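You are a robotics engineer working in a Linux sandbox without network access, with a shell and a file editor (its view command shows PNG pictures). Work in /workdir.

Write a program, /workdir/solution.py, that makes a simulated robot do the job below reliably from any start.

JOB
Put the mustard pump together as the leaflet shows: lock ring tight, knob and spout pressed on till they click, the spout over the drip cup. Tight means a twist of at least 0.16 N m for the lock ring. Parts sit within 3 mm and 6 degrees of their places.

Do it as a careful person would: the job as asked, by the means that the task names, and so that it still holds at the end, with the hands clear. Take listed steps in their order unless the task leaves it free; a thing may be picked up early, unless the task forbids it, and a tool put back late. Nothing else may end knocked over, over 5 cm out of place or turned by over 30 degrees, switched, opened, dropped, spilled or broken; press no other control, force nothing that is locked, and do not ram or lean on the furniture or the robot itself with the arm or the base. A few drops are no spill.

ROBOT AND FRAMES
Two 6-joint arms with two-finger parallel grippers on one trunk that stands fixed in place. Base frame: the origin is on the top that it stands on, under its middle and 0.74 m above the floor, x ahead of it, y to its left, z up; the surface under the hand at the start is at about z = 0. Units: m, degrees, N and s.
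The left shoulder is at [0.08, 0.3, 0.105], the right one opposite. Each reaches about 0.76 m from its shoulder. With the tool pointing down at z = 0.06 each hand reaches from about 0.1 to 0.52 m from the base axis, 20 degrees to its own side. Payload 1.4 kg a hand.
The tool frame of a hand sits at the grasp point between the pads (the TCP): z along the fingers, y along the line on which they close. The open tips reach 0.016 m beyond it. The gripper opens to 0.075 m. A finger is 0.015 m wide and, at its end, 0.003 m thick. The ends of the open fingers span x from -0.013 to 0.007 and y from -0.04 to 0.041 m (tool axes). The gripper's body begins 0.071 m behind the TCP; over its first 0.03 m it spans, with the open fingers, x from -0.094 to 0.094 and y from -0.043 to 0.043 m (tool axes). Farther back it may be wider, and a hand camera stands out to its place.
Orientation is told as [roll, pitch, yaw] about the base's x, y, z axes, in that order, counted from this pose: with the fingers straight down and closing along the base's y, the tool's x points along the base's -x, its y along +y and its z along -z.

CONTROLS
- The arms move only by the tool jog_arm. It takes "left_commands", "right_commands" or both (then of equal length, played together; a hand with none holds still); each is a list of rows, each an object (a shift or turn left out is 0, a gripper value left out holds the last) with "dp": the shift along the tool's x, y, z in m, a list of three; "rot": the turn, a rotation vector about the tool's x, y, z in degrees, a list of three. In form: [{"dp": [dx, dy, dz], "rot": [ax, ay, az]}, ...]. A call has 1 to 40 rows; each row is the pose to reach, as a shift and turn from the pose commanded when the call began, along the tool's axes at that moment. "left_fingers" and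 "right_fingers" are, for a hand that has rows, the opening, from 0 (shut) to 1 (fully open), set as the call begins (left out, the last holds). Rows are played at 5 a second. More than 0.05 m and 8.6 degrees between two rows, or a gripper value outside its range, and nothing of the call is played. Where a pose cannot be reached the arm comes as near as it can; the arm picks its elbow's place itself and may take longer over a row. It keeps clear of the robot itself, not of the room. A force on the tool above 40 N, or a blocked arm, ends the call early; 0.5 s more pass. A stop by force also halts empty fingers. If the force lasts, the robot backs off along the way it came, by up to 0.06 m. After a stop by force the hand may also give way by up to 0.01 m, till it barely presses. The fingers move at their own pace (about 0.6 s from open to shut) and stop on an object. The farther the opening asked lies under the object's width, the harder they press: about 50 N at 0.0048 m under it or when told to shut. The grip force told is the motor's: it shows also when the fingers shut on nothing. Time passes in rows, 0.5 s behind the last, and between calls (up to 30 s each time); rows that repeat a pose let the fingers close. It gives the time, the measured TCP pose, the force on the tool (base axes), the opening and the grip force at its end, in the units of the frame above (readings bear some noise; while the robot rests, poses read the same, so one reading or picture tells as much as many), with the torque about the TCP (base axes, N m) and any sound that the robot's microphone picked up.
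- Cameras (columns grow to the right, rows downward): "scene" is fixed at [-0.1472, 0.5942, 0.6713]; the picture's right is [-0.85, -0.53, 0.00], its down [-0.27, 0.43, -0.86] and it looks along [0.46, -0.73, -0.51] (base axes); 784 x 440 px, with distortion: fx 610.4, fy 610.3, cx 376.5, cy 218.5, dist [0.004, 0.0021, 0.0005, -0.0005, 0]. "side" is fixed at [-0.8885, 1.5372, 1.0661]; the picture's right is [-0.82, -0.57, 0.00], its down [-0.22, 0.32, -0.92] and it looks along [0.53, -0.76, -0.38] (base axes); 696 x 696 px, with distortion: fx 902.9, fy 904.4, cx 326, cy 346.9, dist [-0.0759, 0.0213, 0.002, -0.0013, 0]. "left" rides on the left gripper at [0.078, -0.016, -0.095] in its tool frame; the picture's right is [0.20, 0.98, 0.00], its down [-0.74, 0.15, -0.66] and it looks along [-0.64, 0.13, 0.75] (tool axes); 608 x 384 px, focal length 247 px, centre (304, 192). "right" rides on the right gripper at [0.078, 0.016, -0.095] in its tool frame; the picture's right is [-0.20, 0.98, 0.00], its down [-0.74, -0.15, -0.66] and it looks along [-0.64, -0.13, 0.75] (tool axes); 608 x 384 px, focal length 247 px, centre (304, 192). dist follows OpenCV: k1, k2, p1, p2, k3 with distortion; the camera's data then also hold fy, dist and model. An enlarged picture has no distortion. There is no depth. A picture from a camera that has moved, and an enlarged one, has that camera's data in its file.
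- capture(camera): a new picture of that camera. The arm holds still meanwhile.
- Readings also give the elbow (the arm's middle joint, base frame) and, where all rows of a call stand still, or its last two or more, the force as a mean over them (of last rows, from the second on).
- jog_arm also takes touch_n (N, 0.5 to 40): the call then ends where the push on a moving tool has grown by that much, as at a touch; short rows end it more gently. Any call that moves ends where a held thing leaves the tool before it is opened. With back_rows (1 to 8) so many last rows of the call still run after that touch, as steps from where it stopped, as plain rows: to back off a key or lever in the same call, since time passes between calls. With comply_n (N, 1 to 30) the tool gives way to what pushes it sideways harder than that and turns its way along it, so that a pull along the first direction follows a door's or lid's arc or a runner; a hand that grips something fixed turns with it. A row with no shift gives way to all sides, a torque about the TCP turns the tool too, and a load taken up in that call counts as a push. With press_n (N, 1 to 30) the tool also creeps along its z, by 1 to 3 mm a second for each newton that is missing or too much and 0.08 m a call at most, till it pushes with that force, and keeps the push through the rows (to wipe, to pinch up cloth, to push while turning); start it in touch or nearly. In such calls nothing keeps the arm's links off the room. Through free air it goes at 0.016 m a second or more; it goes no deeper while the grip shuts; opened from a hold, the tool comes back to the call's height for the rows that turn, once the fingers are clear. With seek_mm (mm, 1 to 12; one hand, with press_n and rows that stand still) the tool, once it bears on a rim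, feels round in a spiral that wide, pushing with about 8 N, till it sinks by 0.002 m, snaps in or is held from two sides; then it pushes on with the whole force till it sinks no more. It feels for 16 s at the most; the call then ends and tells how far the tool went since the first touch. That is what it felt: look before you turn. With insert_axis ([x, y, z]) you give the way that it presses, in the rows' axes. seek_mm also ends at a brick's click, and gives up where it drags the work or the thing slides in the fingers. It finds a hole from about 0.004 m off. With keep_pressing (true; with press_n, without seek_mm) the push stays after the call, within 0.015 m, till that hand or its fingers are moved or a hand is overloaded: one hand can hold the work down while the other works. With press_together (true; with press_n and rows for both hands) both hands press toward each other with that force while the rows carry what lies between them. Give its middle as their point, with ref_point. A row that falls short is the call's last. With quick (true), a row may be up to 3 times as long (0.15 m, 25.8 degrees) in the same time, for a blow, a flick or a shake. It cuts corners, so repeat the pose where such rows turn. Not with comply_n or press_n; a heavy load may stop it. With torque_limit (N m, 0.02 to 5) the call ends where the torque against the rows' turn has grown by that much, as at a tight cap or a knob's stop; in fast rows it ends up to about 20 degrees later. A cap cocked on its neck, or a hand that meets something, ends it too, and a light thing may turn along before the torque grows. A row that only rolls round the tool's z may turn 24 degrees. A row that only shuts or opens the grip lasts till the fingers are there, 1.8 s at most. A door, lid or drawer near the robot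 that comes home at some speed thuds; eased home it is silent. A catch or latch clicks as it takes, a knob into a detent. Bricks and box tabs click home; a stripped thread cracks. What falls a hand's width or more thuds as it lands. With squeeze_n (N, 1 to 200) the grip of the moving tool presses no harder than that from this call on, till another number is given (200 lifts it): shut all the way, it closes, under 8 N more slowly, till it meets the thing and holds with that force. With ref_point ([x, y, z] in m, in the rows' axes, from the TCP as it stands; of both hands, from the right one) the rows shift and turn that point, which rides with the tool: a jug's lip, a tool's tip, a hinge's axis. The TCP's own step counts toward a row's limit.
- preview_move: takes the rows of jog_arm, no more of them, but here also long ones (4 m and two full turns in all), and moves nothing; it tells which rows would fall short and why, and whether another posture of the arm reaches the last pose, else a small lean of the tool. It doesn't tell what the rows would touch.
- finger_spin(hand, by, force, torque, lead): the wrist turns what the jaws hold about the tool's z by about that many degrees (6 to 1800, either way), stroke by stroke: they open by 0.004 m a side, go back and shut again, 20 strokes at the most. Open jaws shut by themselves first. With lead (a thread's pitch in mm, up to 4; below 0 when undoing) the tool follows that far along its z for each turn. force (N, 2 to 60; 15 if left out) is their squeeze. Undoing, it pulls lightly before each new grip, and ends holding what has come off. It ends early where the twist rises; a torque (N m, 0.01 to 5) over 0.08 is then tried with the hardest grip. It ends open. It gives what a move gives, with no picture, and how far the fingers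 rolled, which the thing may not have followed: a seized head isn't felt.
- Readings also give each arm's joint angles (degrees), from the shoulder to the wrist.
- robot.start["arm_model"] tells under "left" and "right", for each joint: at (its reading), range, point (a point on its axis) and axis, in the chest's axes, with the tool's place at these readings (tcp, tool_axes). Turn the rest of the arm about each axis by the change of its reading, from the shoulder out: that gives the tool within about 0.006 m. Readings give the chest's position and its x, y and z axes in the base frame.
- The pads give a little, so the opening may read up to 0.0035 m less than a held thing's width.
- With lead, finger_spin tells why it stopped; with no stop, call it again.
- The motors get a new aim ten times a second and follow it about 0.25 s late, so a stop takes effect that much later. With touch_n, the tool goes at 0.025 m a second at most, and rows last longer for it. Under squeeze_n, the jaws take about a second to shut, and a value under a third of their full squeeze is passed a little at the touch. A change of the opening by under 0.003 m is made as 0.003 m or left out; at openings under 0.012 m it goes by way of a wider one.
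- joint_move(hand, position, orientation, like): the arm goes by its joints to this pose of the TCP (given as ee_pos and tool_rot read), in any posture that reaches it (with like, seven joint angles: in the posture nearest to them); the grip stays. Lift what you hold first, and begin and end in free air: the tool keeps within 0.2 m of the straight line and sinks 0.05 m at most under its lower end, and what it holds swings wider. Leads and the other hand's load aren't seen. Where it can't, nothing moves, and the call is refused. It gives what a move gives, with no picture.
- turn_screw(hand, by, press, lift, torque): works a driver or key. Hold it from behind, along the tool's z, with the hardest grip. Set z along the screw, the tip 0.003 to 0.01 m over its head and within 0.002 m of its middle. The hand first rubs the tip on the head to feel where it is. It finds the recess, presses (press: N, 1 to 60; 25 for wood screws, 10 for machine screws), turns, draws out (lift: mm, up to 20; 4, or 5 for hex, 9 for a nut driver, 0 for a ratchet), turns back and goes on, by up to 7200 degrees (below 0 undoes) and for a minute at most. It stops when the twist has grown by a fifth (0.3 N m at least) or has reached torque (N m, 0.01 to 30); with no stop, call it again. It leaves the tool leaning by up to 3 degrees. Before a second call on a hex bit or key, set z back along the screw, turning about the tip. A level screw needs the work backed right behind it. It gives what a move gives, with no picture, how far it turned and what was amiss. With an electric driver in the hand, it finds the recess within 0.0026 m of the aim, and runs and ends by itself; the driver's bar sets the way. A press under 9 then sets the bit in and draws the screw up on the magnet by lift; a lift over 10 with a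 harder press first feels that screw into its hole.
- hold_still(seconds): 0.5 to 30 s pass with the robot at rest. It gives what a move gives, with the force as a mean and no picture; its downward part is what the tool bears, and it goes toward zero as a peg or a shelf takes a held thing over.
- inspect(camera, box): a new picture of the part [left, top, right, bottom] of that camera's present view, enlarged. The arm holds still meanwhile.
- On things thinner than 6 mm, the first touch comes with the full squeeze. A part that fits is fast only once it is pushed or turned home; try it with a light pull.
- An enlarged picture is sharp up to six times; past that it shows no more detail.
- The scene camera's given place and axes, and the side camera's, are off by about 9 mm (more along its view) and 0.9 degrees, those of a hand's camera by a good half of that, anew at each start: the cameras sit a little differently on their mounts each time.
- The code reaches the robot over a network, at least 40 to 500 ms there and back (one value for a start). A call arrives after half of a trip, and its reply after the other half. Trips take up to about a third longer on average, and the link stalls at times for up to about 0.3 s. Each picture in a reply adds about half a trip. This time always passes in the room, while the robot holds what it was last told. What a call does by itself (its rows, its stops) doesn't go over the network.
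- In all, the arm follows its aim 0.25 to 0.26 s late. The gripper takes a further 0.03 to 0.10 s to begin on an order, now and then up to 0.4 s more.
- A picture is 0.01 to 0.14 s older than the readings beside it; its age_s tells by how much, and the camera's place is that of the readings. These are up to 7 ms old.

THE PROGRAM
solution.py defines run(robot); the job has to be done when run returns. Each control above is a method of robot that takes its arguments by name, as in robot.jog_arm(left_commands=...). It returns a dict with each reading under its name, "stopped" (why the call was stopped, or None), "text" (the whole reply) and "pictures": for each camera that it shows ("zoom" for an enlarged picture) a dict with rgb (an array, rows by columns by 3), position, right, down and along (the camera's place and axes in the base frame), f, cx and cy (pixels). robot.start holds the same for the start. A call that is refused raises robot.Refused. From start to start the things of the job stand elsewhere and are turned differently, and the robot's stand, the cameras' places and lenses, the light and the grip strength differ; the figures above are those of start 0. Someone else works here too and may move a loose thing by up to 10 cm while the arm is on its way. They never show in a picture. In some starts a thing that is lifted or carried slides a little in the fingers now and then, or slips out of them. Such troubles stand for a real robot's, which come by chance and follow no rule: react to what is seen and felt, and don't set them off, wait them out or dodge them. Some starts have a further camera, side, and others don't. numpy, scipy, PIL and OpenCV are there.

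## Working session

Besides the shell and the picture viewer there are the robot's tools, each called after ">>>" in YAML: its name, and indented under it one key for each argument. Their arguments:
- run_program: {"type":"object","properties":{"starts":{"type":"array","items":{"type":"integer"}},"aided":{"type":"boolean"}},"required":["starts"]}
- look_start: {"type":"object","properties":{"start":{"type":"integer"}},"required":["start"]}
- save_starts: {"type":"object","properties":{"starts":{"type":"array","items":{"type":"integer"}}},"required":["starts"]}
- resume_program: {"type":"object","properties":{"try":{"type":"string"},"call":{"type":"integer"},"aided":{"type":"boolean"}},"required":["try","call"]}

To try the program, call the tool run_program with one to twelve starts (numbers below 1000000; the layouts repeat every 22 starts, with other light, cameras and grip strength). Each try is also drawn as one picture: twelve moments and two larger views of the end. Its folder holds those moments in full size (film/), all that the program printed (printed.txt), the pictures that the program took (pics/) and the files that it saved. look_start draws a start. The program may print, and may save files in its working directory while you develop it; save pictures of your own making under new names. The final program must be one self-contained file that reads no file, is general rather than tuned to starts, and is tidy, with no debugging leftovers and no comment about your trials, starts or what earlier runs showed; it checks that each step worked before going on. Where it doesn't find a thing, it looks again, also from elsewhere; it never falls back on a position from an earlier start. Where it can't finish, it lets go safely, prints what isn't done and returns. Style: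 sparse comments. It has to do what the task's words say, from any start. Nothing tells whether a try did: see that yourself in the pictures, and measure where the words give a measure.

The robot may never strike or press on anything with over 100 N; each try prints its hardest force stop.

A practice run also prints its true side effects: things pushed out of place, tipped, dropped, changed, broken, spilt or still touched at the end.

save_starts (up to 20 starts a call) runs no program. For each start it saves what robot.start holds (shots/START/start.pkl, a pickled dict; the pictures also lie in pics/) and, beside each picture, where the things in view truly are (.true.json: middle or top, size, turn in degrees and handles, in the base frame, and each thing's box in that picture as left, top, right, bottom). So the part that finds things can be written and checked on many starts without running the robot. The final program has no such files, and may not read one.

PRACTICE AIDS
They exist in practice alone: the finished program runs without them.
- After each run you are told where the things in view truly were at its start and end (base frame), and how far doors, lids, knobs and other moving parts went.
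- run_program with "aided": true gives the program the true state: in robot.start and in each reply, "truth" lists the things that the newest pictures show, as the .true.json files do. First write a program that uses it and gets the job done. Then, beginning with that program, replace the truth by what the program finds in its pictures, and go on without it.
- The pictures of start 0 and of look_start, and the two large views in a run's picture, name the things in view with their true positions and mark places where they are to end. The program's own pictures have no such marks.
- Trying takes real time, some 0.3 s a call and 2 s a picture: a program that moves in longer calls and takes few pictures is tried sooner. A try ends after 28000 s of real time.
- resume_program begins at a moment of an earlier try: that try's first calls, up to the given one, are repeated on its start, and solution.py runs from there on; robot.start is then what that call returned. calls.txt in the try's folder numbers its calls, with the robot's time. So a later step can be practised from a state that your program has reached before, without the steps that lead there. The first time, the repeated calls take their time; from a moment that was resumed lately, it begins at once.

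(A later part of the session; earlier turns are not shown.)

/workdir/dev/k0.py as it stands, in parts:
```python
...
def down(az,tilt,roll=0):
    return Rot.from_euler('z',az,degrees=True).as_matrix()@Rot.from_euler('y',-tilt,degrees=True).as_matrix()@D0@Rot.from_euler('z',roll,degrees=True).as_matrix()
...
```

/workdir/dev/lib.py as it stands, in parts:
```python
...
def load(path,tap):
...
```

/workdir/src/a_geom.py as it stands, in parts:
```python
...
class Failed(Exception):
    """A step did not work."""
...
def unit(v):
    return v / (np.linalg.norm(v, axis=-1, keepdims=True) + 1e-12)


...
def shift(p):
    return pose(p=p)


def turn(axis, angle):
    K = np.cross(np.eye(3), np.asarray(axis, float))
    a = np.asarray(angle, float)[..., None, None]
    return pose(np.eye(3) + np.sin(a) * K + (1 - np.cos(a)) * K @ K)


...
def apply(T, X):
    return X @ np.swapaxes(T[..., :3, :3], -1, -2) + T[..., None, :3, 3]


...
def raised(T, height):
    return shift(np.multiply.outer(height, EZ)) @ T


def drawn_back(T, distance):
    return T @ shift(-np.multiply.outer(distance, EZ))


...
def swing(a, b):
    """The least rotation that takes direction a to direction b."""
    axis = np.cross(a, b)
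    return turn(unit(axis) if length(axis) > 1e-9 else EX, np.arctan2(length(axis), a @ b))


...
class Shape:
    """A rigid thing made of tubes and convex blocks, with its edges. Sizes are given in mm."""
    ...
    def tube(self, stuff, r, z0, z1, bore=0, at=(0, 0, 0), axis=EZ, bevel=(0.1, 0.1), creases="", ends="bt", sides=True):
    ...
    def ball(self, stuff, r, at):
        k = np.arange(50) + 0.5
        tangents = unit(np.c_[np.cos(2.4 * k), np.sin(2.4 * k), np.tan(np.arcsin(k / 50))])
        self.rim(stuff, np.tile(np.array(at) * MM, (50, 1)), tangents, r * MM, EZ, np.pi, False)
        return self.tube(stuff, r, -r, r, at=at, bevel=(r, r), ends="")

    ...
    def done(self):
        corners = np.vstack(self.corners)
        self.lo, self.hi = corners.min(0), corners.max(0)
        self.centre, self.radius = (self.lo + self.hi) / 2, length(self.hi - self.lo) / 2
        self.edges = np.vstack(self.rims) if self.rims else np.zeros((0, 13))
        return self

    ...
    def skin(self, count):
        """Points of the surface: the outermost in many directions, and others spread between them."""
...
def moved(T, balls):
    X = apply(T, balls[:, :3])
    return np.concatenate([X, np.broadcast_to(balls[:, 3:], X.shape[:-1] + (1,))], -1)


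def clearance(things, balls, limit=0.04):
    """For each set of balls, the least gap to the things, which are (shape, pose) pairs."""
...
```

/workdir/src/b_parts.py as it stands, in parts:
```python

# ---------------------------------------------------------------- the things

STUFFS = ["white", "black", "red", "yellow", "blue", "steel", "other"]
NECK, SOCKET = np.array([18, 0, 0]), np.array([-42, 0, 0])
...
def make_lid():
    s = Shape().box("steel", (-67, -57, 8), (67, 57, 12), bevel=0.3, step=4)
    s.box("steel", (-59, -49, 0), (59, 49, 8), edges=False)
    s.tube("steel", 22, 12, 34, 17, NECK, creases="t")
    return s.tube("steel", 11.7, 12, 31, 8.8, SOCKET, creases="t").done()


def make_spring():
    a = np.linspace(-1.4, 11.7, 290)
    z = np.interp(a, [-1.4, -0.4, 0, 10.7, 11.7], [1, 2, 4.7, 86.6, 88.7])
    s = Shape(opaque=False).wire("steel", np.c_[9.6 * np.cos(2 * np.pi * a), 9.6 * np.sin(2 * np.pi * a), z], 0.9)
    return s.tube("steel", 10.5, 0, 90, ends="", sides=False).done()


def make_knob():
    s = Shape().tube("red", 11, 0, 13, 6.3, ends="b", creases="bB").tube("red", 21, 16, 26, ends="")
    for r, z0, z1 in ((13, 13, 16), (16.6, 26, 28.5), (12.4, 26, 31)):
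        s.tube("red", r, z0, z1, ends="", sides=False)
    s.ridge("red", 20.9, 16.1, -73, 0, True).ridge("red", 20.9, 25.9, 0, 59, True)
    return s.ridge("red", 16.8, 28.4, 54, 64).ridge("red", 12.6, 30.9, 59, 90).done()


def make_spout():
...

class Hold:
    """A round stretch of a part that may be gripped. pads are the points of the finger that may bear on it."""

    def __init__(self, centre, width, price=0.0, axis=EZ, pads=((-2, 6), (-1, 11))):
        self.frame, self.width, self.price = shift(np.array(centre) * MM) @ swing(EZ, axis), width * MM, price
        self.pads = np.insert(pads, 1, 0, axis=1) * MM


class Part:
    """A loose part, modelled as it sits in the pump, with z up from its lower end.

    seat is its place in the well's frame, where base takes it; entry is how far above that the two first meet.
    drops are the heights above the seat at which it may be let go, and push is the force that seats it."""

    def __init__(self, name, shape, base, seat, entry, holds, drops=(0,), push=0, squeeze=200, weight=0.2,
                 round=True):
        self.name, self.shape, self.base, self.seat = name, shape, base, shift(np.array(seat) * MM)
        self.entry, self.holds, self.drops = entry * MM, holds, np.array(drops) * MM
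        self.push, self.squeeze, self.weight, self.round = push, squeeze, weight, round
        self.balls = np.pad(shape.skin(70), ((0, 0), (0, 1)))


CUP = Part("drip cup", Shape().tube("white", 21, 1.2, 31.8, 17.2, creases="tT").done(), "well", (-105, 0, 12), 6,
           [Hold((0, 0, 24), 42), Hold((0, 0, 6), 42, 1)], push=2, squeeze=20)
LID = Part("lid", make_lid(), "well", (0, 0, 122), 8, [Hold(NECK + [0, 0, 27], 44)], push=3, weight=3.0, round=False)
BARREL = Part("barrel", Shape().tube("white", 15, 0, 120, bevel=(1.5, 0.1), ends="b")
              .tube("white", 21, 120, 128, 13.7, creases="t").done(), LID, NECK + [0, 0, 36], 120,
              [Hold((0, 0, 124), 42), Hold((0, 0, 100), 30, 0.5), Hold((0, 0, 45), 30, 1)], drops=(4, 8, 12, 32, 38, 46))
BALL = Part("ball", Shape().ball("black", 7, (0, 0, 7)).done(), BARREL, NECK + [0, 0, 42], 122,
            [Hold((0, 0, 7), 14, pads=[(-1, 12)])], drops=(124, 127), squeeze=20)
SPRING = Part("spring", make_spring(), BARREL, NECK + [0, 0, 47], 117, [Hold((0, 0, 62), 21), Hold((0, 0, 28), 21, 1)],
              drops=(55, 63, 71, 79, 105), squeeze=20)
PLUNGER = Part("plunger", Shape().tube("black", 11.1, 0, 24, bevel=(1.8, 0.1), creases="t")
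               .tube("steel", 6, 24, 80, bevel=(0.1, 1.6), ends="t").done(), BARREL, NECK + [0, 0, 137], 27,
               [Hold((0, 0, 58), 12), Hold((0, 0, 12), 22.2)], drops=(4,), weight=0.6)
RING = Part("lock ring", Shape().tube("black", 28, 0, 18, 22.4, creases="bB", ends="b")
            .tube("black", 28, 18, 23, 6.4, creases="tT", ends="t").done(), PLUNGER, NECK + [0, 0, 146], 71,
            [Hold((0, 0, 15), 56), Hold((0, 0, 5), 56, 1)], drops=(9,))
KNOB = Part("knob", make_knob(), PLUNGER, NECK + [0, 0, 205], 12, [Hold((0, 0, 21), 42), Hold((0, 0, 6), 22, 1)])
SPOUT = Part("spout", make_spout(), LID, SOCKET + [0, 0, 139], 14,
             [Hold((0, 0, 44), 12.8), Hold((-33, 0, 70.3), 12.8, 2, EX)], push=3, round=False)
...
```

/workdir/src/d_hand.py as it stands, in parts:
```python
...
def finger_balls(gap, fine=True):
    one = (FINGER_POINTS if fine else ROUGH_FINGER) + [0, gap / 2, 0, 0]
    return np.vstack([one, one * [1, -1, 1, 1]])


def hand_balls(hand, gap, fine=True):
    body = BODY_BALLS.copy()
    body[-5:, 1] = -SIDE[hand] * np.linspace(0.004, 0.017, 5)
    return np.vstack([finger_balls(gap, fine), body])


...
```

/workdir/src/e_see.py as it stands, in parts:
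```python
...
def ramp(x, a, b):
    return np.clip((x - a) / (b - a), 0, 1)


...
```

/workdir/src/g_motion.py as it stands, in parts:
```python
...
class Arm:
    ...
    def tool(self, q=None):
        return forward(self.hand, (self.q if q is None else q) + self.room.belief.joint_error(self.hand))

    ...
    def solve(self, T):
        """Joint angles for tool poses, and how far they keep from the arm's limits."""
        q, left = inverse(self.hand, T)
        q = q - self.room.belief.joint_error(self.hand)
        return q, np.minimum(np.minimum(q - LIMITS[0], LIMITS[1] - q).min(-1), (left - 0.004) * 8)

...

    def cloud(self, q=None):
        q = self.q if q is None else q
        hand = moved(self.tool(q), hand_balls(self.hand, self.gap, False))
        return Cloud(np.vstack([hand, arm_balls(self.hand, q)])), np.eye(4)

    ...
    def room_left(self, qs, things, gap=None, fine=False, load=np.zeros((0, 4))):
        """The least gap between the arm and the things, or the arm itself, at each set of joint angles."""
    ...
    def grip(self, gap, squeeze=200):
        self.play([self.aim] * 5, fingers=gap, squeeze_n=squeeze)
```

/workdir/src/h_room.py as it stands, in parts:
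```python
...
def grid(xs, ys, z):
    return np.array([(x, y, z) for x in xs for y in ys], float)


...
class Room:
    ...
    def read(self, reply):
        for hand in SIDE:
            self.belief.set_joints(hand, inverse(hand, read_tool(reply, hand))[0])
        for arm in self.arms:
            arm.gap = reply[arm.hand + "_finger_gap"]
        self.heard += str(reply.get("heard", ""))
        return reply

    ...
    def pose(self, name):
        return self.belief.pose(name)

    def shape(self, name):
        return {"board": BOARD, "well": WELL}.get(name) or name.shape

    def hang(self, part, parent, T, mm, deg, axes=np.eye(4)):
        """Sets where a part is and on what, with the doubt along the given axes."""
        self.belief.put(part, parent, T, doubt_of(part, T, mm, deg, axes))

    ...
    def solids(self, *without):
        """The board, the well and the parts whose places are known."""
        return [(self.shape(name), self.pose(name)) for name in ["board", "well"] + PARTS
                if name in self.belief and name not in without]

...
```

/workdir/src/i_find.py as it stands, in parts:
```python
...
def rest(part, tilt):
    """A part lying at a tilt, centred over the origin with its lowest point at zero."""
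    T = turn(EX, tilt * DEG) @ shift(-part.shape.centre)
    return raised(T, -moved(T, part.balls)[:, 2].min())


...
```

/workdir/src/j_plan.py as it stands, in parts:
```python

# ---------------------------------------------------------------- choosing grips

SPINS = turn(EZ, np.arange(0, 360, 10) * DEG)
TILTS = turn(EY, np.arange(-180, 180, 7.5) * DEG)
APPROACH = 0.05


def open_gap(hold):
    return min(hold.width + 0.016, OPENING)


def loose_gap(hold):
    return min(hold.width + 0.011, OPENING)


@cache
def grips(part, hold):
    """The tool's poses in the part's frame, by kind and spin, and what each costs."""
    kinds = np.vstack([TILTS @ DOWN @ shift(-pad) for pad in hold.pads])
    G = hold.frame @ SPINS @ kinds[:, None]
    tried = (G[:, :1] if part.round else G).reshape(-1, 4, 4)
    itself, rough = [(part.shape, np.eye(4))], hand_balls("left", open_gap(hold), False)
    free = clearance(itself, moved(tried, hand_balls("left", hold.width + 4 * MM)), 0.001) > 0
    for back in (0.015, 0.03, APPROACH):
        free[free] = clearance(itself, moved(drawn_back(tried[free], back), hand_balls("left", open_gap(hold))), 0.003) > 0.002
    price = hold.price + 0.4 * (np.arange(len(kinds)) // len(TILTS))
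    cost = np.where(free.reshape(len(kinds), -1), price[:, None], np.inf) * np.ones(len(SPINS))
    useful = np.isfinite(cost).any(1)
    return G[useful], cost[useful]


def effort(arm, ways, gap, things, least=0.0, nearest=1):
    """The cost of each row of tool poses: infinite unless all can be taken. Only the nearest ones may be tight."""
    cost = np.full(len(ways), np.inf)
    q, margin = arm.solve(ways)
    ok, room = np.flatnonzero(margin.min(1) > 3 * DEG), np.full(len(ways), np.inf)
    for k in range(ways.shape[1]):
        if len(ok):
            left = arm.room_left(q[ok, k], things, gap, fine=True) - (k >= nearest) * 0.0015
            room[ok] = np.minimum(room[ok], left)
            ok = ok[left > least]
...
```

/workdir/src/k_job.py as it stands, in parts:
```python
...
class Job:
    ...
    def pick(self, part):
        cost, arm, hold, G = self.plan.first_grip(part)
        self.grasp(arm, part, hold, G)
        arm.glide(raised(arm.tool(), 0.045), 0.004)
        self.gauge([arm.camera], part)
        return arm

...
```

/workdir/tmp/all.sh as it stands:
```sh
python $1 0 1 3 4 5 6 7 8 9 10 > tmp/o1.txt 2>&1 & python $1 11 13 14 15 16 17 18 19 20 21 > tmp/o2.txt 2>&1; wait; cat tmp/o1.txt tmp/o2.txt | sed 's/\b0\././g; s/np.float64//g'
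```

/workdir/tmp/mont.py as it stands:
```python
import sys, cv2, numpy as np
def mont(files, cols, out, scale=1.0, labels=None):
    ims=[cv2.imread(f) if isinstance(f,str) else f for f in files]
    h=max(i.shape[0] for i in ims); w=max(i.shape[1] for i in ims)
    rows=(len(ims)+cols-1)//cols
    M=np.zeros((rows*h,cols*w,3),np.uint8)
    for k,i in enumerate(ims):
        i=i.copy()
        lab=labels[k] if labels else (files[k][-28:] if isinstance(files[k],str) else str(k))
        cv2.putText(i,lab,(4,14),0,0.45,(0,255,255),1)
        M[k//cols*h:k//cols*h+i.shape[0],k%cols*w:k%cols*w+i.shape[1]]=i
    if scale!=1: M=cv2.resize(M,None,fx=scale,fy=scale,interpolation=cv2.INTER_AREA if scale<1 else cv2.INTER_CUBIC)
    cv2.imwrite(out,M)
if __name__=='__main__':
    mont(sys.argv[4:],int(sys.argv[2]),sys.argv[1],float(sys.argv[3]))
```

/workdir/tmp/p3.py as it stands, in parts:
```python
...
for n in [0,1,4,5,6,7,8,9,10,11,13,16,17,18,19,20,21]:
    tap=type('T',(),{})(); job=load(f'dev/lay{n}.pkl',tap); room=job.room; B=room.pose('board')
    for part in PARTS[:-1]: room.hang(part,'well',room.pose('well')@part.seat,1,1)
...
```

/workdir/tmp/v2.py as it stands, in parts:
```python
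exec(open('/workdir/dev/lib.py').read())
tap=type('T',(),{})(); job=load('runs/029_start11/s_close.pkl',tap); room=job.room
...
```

View /workdir/tmp/m.jpg

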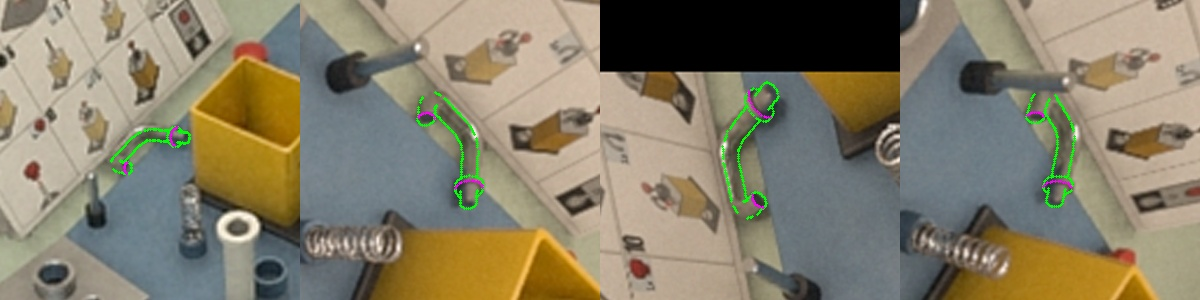

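```bash
cd /workdir; python - <<'E'
import sys; sys.path.insert(0,'/workdir/tmp'); from ed import *
cut('b_','class Hold:',None,'''class Hold:
    """A round stretch of a part that may be gripped. pads are the points of the finger that may bear on it.

    play is how much wider the fingers open, and final whether the part may be set in by this hold."""

    def __init__(self, centre, width, price=0.0, axis=EZ, pads=((-2, 6), (-1, 11)), play=16, final=True):
        self.frame = shift(np.array(centre) * MM) @ swing(EZ, unit(np.array(axis, float)))
        self.width, self.price, self.final = width * MM, price, final
        self.pads = np.insert(pads, 1, 0, axis=1) * MM
        self.open, self.loose = np.minimum([width + play, width + min(play, 11)], 75) * MM


class Part:
    """A loose part, modelled as it sits in the pump, with z up from its lower end.

    seat is its place in the well's frame, where base takes it; entry is how far above that the two first meet.
    drops are the heights above the seat at which it may be let go, and rests the tilts at which it may be put down."""

    def __init__(self, name, shape, base, seat, entry, holds, drops=(0,), rests=(0,), squeeze=200, weight=0.2,
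                 round=True):
        self.name, self.shape, self.base, self.seat = name, shape, base, shift(np.array(seat) * MM)
        self.entry, self.holds, self.drops, self.rests = entry * MM, holds, np.array(drops) * MM, rests
        self.squeeze, self.weight, self.round = squeeze, weight, round
        self.balls = np.pad(shape.skin(70), ((0, 0), (0, 1)))


TIPS = ((-2, 6), (-1, 11), (-1, 13.5))
CUP = Part("drip cup", Shape().tube("white", 21, 1.2, 31.8, 17.2, creases="tT").done(), "well", (-105, 0, 12), 6,
           [Hold((0, 0, 24), 42), Hold((0, 0, 8), 42, 1)], squeeze=20)
LID = Part("lid", make_lid(), "well", (0, 0, 122), 8, [Hold(NECK + [0, 0, 27], 44)], weight=3.0, round=False)
BARREL = Part("barrel", Shape().tube("white", 15, 0, 120, bevel=(1.5, 0.1), ends="b")
              .tube("white", 21, 120, 128, 13.7, creases="t").done(), LID, NECK + [0, 0, 36], 120,
              [Hold((0, 0, 124), 42), Hold((0, 0, 100), 30, 0.5), Hold((0, 0, 45), 30, 1)],
              drops=(4, 8, 12, 32, 38, 46), rests=(0, 87))
BALL = Part("ball", Shape().ball("black", 7, (0, 0, 7)).done(), BARREL, NECK + [0, 0, 42], 122,
            [Hold((0, 0, 7), 14, pads=[(-1, 12)])], drops=(124, 127), squeeze=20)
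SPRING = Part("spring", make_spring(), BARREL, NECK + [0, 0, 47], 117, [Hold((0, 0, 62), 21), Hold((0, 0, 28), 21, 1)],
              drops=(55, 63, 71, 79, 105), rests=(90,), squeeze=20)
PLUNGER = Part("plunger", Shape().tube("black", 11.1, 0, 24, bevel=(1.8, 0.1), creases="t")
               .tube("steel", 6, 24, 80, bevel=(0.1, 1.6), ends="t").done(), BARREL, NECK + [0, 0, 137], 27,
               [Hold((0, 0, 58), 12, pads=TIPS), Hold((0, 0, 12), 22.2, final=False)], drops=(4,), rests=(0, 95), weight=0.6)
RING = Part("lock ring", Shape().tube("black", 28, 0, 18, 22.4, creases="bB", ends="b")
            .tube("black", 28, 18, 23, 6.4, creases="tT", ends="t").done(), PLUNGER, NECK + [0, 0, 146], 71,
            [Hold((0, 0, 15), 56), Hold((0, 0, 6), 56, 1, final=False)], drops=(9,))
KNOB = Part("knob", make_knob(), PLUNGER, NECK + [0, 0, 205], 12,
            [Hold((0, 0, 21), 42), Hold((0, 0, 6), 22, 0.5, final=False)], rests=(0, 65))
SPOUT = Part("spout", make_spout(), LID, SOCKET + [0, 0, 139], 14,
             [Hold((0, 0, 44), 12.8, pads=TIPS), Hold((0, 0, 33), 12.8, 0.6, pads=TIPS[1:], play=11),
              Hold((-24, 0, 70.3), 12.8, 0.6, EX, TIPS[1:], 12, False), Hold((-42, 0, 70.3), 12.8, 0.3, EX, TIPS[1:], 12, False),
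              Hold((-63, 0, 50), 12.8, 0.8, EZ, TIPS[1:], 12, False), Hold((0, 0, 7), 12.8, 0.8, EZ, TIPS[1:], 12, False)],
             rests=(95, -95), round=False)
PARTS = [CUP, LID, BARREL, BALL, SPRING, PLUNGER, RING, KNOB, SPOUT]
''')
cut('j_','\n\n# ------',None,'''

# ---------------------------------------------------------------- choosing grips

SPINS = turn(EZ, np.arange(0, 360, 10) * DEG)
TILTS = turn(EY, np.arange(-180, 180, 7.5) * DEG)
APPROACH, DETOUR, TOUCH = 0.05, 2.5, 1.5 * MM
SPOTS = np.vstack([grid(np.linspace(-0.11, 0.11, 7), np.linspace(-0.26, 0.26, 15), 0.012),
                   grid((-0.19, -0.23), np.linspace(-0.24, 0.24, 13), 0)])


@cache
def grips(part, hold):
    """The tool's poses in the part's frame, by kind and spin, and what each costs."""
    kinds = np.vstack([TILTS @ DOWN @ shift(-pad) for pad in hold.pads])
    G = hold.frame @ SPINS @ kinds[:, None]
    tried, itself = (G[:, :1] if part.round else G).reshape(-1, 4, 4), [(part.shape, np.eye(4))]
    free = clearance(itself, moved(tried, hand_balls("left", hold.width + 4 * MM)), 0.001) > 0
    for back in (0.015, 0.03, APPROACH):
        free[free] = clearance(itself, moved(drawn_back(tried[free], back), hand_balls("left", hold.open)), 0.003) > 0.002
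    price = hold.price + 0.4 * (np.arange(len(kinds)) // len(TILTS))
    cost = np.where(free.reshape(len(kinds), -1), price[:, None], np.inf) * np.ones(len(SPINS))
    useful = np.isfinite(cost).any(1)
    return G[useful].reshape(-1, 4, 4), cost[useful].ravel()


def strain(arm, ways):
    """Joint angles for rows of tool poses, and how awkward each row is: infinite if it is out of reach."""
    q, margin = arm.solve(ways)
    first, margin = q[..., 0, :], margin.min(-1)
    cost = (2 * ramp(margin, 12 * DEG, 3 * DEG) + 0.8 * np.abs(first[..., 4] - np.pi / 2) + 0.3 * np.abs(first[..., 5])
            + ramp(first[..., 0], 25 * DEG, 75 * DEG))
    return q, np.where(margin > 3 * DEG, cost, np.inf)


def effort(arm, ways, gap, things, least=0.0):
    """The cost of each row of tool poses: infinite unless all can be taken. Only the first may be tight."""
    q, cost = strain(arm, ways)
    ok, room = np.flatnonzero(np.isfinite(cost)), np.full(len(ways), np.inf)
    for k in range(ways.shape[1]):
        for some in np.array_split(ok, len(ok) // 400 + 1) if len(ok) else ():
            room[some] = np.minimum(room[some], arm.room_left(q[some, k], things, gap, fine=True) - (k > 0) * 0.0015)
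        ok = ok[room[ok] > least]
    return np.where(room > least, cost + 1.5 * ramp(room, 0.007, 0), np.inf)


def cheapest(options):
    return min(options, key=lambda option: option[0], default=(np.inf,))


class Planner:
    """Chooses grips. leeway is how much tighter than usual a grip may be."""

    def __init__(self, room):
        self.room, self.leeway, self.known = room, 0.0, {}

    def goal(self, part):
        """Where a part belongs, going by the thing that takes it."""
        seat = self.room.pose("well") @ part.seat
        if part.base == "well":
            return seat
        mouth = part.seat[None, :3, 3] + part.entry * EZ
        offset = apply(self.room.pose(part.base) @ inv(part.base.seat), mouth) - apply(self.room.pose("well"), mouth)
        return shift(offset[0]) @ seat

    def some_best(self, cost, count):
        """The cheapest entry and a few other cheap ones."""
        noise = self.room.rng.normal(size=(count, len(cost))) * np.linspace(0, 0.8, count)[:, None]
        return [k for k in np.unique((cost + noise).argmin(1)) if np.isfinite(cost[k])] if len(cost) else []

    def picking(self, arm, part, hold, tools):
        """The cost of taking or leaving a part at each tool pose. The fingertips may touch what it lies on."""
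        things = [(s, raised(T, -TOUCH * (s is TABLE or s is BOARD))) for s, T in self.room.things(part)]
        ways = np.stack([tools, drawn_back(tools, APPROACH / 2), drawn_back(tools, APPROACH), raised(tools, 0.035)], 1)
        return effort(arm, ways, hold.open, things, -0.0005 - self.leeway)

    def placing(self, arm, part, hold, G, leeway=0.0):
        """The cost of setting the part in with each grip, and the height at which to let go."""
        tools, things = self.goal(part) @ G, self.room.things(part)
        cost, drops = np.full(len(G), np.inf), np.zeros(len(G))
        for drop in part.drops if hold.final else ():
            k = np.flatnonzero(np.isinf(cost))
            low = raised(tools[k], drop)
            ways = np.stack([low, drawn_back(low, APPROACH / 2), drawn_back(low, APPROACH),
                             raised(tools[k], max(part.entry, drop) + 0.015)], 1)
            cost[k], drops[k] = effort(arm, ways, hold.loose, things, 0.001 - leeway) + 30 * (drop - part.drops[0]), drop
            k = k[np.isfinite(cost[k])]
            cost[k[clearance(things, moved(raised(tools[k], drop), finger_balls(hold.width)), 0.002) < 0.001 - leeway]] = np.inf
        return cost + 1.5 * np.arccos(-tools[:, 2, 2].clip(-1, 1)), drops

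    def final_grips(self, arm, part, hold):
        """The cost of setting the part in with each of a hold's grips."""
        if (arm, hold) not in self.known:
            G, price = grips(part, hold)
            cost, ok = np.full(len(G), np.inf), np.isfinite(price)
            cost[ok] = self.placing(arm, part, hold, G[ok])[0]
            self.known[arm, hold] = np.repeat(cost.reshape(-1, len(SPINS)).min(1), len(SPINS)) if part.round else cost
        return self.known[arm, hold]

    def stroke(self, part):
        """The arm, the first grip and the angle of the longest clockwise turn round a seated part."""
        hold, options = part.holds[0], []
        G, price = grips(part, hold)
        tools = self.goal(part) @ G
        ways = np.stack([tools, raised(tools, part.drops[0]), drawn_back(tools, APPROACH / 2)], 1)
        for arm in self.room.arms:
            cost = (effort(arm, ways, hold.loose, self.room.things(part), 0.002) + price).reshape(-1, len(SPINS))
            for count in range(4, 18):
                runs = np.mean([np.roll(cost, k, 1) for k in range(count + 1)], axis=0)
                options.append((2 * runs.min() - count, arm, G[runs.argmin()], count * 10 * DEG))
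        if np.isinf(cheapest(options)[0]):
            raise Failed("no room to turn the " + part.name)
        return cheapest(options)[1:]

    def handover(self, arm, part, hold, G):
        """The cost of passing a part to the other hand, the part's pose for that, and the other's hold and grip."""
        taker, rng, n, pairs, options = arm.other, self.room.rng, 2500, [], []
        giver = [solid for back in (0, 0.025, APPROACH) for solid in arm.solids(drawn_back(G, back), hold.loose)]
        for other in part.holds:
            H, price = grips(part, other)
            cost = price + self.final_grips(taker, part, other)
            for back in (0, 0.025, APPROACH):
                ok = np.flatnonzero(np.isfinite(cost))
                gap = clearance(giver, moved(drawn_back(H[ok], back), hand_balls(taker.hand, other.open)), 0.03)
                cost[ok] += np.where(gap > 0.007, ramp(gap, 0.03, 0.007) * (1 + (back == 0)), np.inf)
            pairs += [(cost[k], other, H[k]) for k in self.some_best(cost, 8)]
        tools = (shift(rng.uniform((0.16, -0.16, 0.13), (0.42, 0.16, 0.36), (n, 3))) @ turn(EZ, rng.uniform(-np.pi, np.pi, n))
                 @ turn(EY, np.arccos(rng.uniform(-0.4, 1, n))) @ DOWN @ turn(EZ, rng.uniform(-np.pi, np.pi, n)))
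        way = lambda T: np.stack([T, drawn_back(T, APPROACH)], 1)
        tools, things = tools[np.isfinite(strain(arm, way(tools))[1])], self.room.things(part)
        q, giving = strain(arm, way(tools))
        giving[arm.room_left(q[:, 0], things, load=moved(inv(G), part.balls)) < 0.025] = np.inf
        for cost, other, H in pairs:
            p, taking = strain(taker, way(tools @ inv(G) @ H))
            total = cost + 0.6 * (giving + taking) + 3 * tools[:, 2, 3]
            for k in np.argsort(total)[:8]:
                if (np.isfinite(total[k]) and taker.room_left(p[k], things, other.open).min() > 0.025
                        and taker.room_left(p[k, 1:], [arm.cloud(q[k, 0], hold.width)], other.open)[0] > 0.02):
                    options.append((total[k] - 1.5, tools[k] @ inv(G), other, H))
                    break
        return cheapest(options)

    def resting_places(self, part):
        """Free poses in which to put a part down, and the cost of fitting it from each."""
        if part not in self.known:
            room, places, costs = self.room, [], []
            things = room.things(part)
            wide = np.vstack([part.balls[::2] + [x, y, 4 * MM, 0] for x in (-0.012, 0.012) for y in (-0.012, 0.012)])
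            steady = (SPOTS[:, 2] == 0) | (np.abs(SPOTS[:, :2]) < np.array([0.15, 0.3]) - 0.7 * part.shape.radius).all(1)
            for tilt in part.rests:
                T = room.pose("board") @ shift(room.rng.choice(SPOTS[steady], 500)) @ turn(EZ, room.rng.uniform(0, 7, 500)) @ rest(part, tilt)
                T = T[clearance(things, moved(T, wide), 0.003) > 0.002][:150]
                best = np.full(len(T), np.inf)
                for arm in room.arms:
                    for hold in part.holds:
                        G, price = grips(part, hold)
                        price = price + self.final_grips(arm, part, hold)
                        G, price = G[np.isfinite(price)], price[np.isfinite(price)]
                        ok = clearance([(TABLE, np.eye(4))], moved(rest(part, tilt) @ G, hand_balls(arm.hand, hold.open))) > -TOUCH
                        if ok.any() and len(T):
                            tools = T[:, None] @ G[ok]
                            k = np.argsort(price[ok] + strain(arm, tools[:, :, None])[1], axis=1)[:, :4]
                            cost = self.picking(arm, part, hold, tools[np.arange(len(T))[:, None], k].reshape(-1, 4, 4))
                            best = np.minimum(best, (cost.reshape(k.shape) + price[ok][k]).min(1))
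                places.append(T)
                costs.append(best + (part.round and tilt != 0))
            self.known[part] = np.vstack(places), np.concatenate(costs)
        return self.known[part]

    def putting_down(self, arm, part, hold, G, at_worst=np.inf):
        """The cost of putting a part down and fitting it from there, and its pose there."""
        T, cost = self.resting_places(part)
        cost = np.minimum(cost, at_worst)
        ok = np.flatnonzero(np.isfinite(cost))
        cost[ok] += 0.6 * self.picking(arm, part, hold, T[ok] @ G)
        return cheapest(zip(cost, T))

    def onward(self, arm, part, hold, G, leeway=0.0):
        """The cheapest way on with a part in a hand: its cost, the step's name and its arguments."""
        spins = SPINS if part.round else SPINS[:1]
        cost, drops = self.placing(arm, part, hold, spins @ G, leeway)
        options = [(cost.min(), "place", spins[cost.argmin()], drops[cost.argmin()])]
        if cost.min() > 7:
            for name, (cost, *how) in (("hand_over", self.handover(arm, part, hold, G) if part is not LID else (np.inf,)),
                                       ("put_down", self.putting_down(arm, part, hold, G))):
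                options.append((cost + DETOUR, name, *how))
        return cheapest(options)

    def first_grip(self, part):
        """The cost of fitting a part, and the arm, hold and grip with which to pick it up."""
        options, picks, self.known = [], [], {}
        for arm in self.room.arms:
            for hold in part.holds:
                G, cost = grips(part, hold)
                tools, cost = self.room.pose(part) @ G, cost.copy()
                cost[tools[:, 2, 2] > 0.1] = np.inf
                ok = np.isfinite(cost)
                cost[ok] += self.picking(arm, part, hold, tools[ok])
                if np.isfinite(cost).any():
                    total = cost + self.final_grips(arm, part, hold)
                    options.append((total.min(), arm, hold, G[total.argmin()]))
                    picks += [(cost[k], arm, hold, G[k]) for k in self.some_best(cost, 5)]
        for cost, arm, hold, G in sorted(picks, key=lambda pick: pick[0])[:10]:
            if cost + DETOUR + 3 < cheapest(options)[0]:
                options.append((cost + self.onward(arm, part, hold, G)[0], arm, hold, G))
        return cheapest(options)
''')
sub('g_','''    def cloud(self, q=None):
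        q = self.q if q is None else q
        hand = moved(self.tool(q), hand_balls(self.hand, self.gap, False))''','''    def cloud(self, q=None, gap=None):
        q = self.q if q is None else q
        hand = moved(self.tool(q), hand_balls(self.hand, gap or self.gap, False))''')
E
cat > tmp/p2.py <<'E'
exec(open('/workdir/dev/lib.py').read())
for n in [int(a) for a in sys.argv[1:]]:
    tap=type('T',(),{})(); job=load(f'dev/lay{n}.pkl',tap); room=job.room; out=[]; t0=time.time()
    for part in PARTS:
        t1=time.time(); c,*r=job.plan.first_grip(part)
        if np.isinf(c): out.append('%s NONE'%part.name[-4:].upper())
        else:
            arm,hold,G=r; T=room.pose(part)@G; o=job.plan.onward(arm,part,hold,G)
            if c>4.5 or o[1]!='place': out.append('%s %s%d t%.0f %.1f %s %.1f (%.0fs)'%(part.name[-4:],arm.hand[0],part.holds.index(hold),np.arccos(-T[2,2])/DEG,c,o[1],o[0],time.time()-t1))
        room.hang(part,'well',room.pose('well')@part.seat,1,1); job.seated.append(part)
    print(n,'%.0fs'%(time.time()-t0),' | '.join(out),flush=True)
E
sh tmp/all.sh tmp/p2.py
```

```text
0 26s rrel l2 t18 7.2 hand_over 4.8 (6s) | pout r2 t4 11.5 hand_over 10.1 (5s)
1 16s lid r0 t30 5.3 place 3.6 (2s) | nger r0 t60 6.6 place 3.6 (1s) | pout r4 t1 8.1 hand_over 6.8 (3s)
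3 21s lid l0 t22 5.2 put_down 5.2 (3s)
4 29s lid r0 t30 5.8 place 3.8 (3s) | knob r1 t30 7.7 hand_over 6.7 (5s) | pout r3 t6 10.3 hand_over 9.4 (3s)
5 19s pout r5 t32 8.8 hand_over 7.5 (3s)
6 19s pout r5 t19 9.3 hand_over 8.6 (3s)
7 21s pout r4 t9 8.3 hand_over 6.8 (3s)
8 22s pout r4 t4 8.7 hand_over 7.1 (4s)
9 22s lid r0 t22 5.3 place 3.6 (2s) | pout r4 t11 8.8 hand_over 7.5 (3s)
10 25s rrel l2 t3 6.6 hand_over 4.6 (6s) | nger r1 t9 6.9 hand_over 6.1 (4s) | pout r4 t33 9.7 hand_over 6.7 (3s)
11 22s pout r4 t25 9.9 hand_over 7.5 (4s)
13 23s pout r5 t26 8.3 hand_over 7.7 (4s)
14 19s rrel l1 t11 6.6 place 4.4 (3s)
15 22s lid r0 t30 5.1 place 2.7 (2s) | knob r1 t16 7.3 hand_over 6.3 (4s)
16 19s pout r1 t31 7.3 place 3.8 (4s)
17 17s lid l0 t35 5.3 put_down 5.3 (2s) | pout r5 t43 9.1 hand_over 7.2 (2s)
18 20s pout r4 t2 8.0 hand_over 7.3 (4s)
19 22s pout l5 t32 8.3 hand_over 5.3 (3s)
20 24s lid l0 t7 5.8 put_down 5.7 (2s) | pout r1 t23 5.9 place 3.5 (2s)
21 20s rrel r0 t30 5.7 place 2.6 (3s) | pout r5 t19 11.8 hand_over 9.8 (3s)
```

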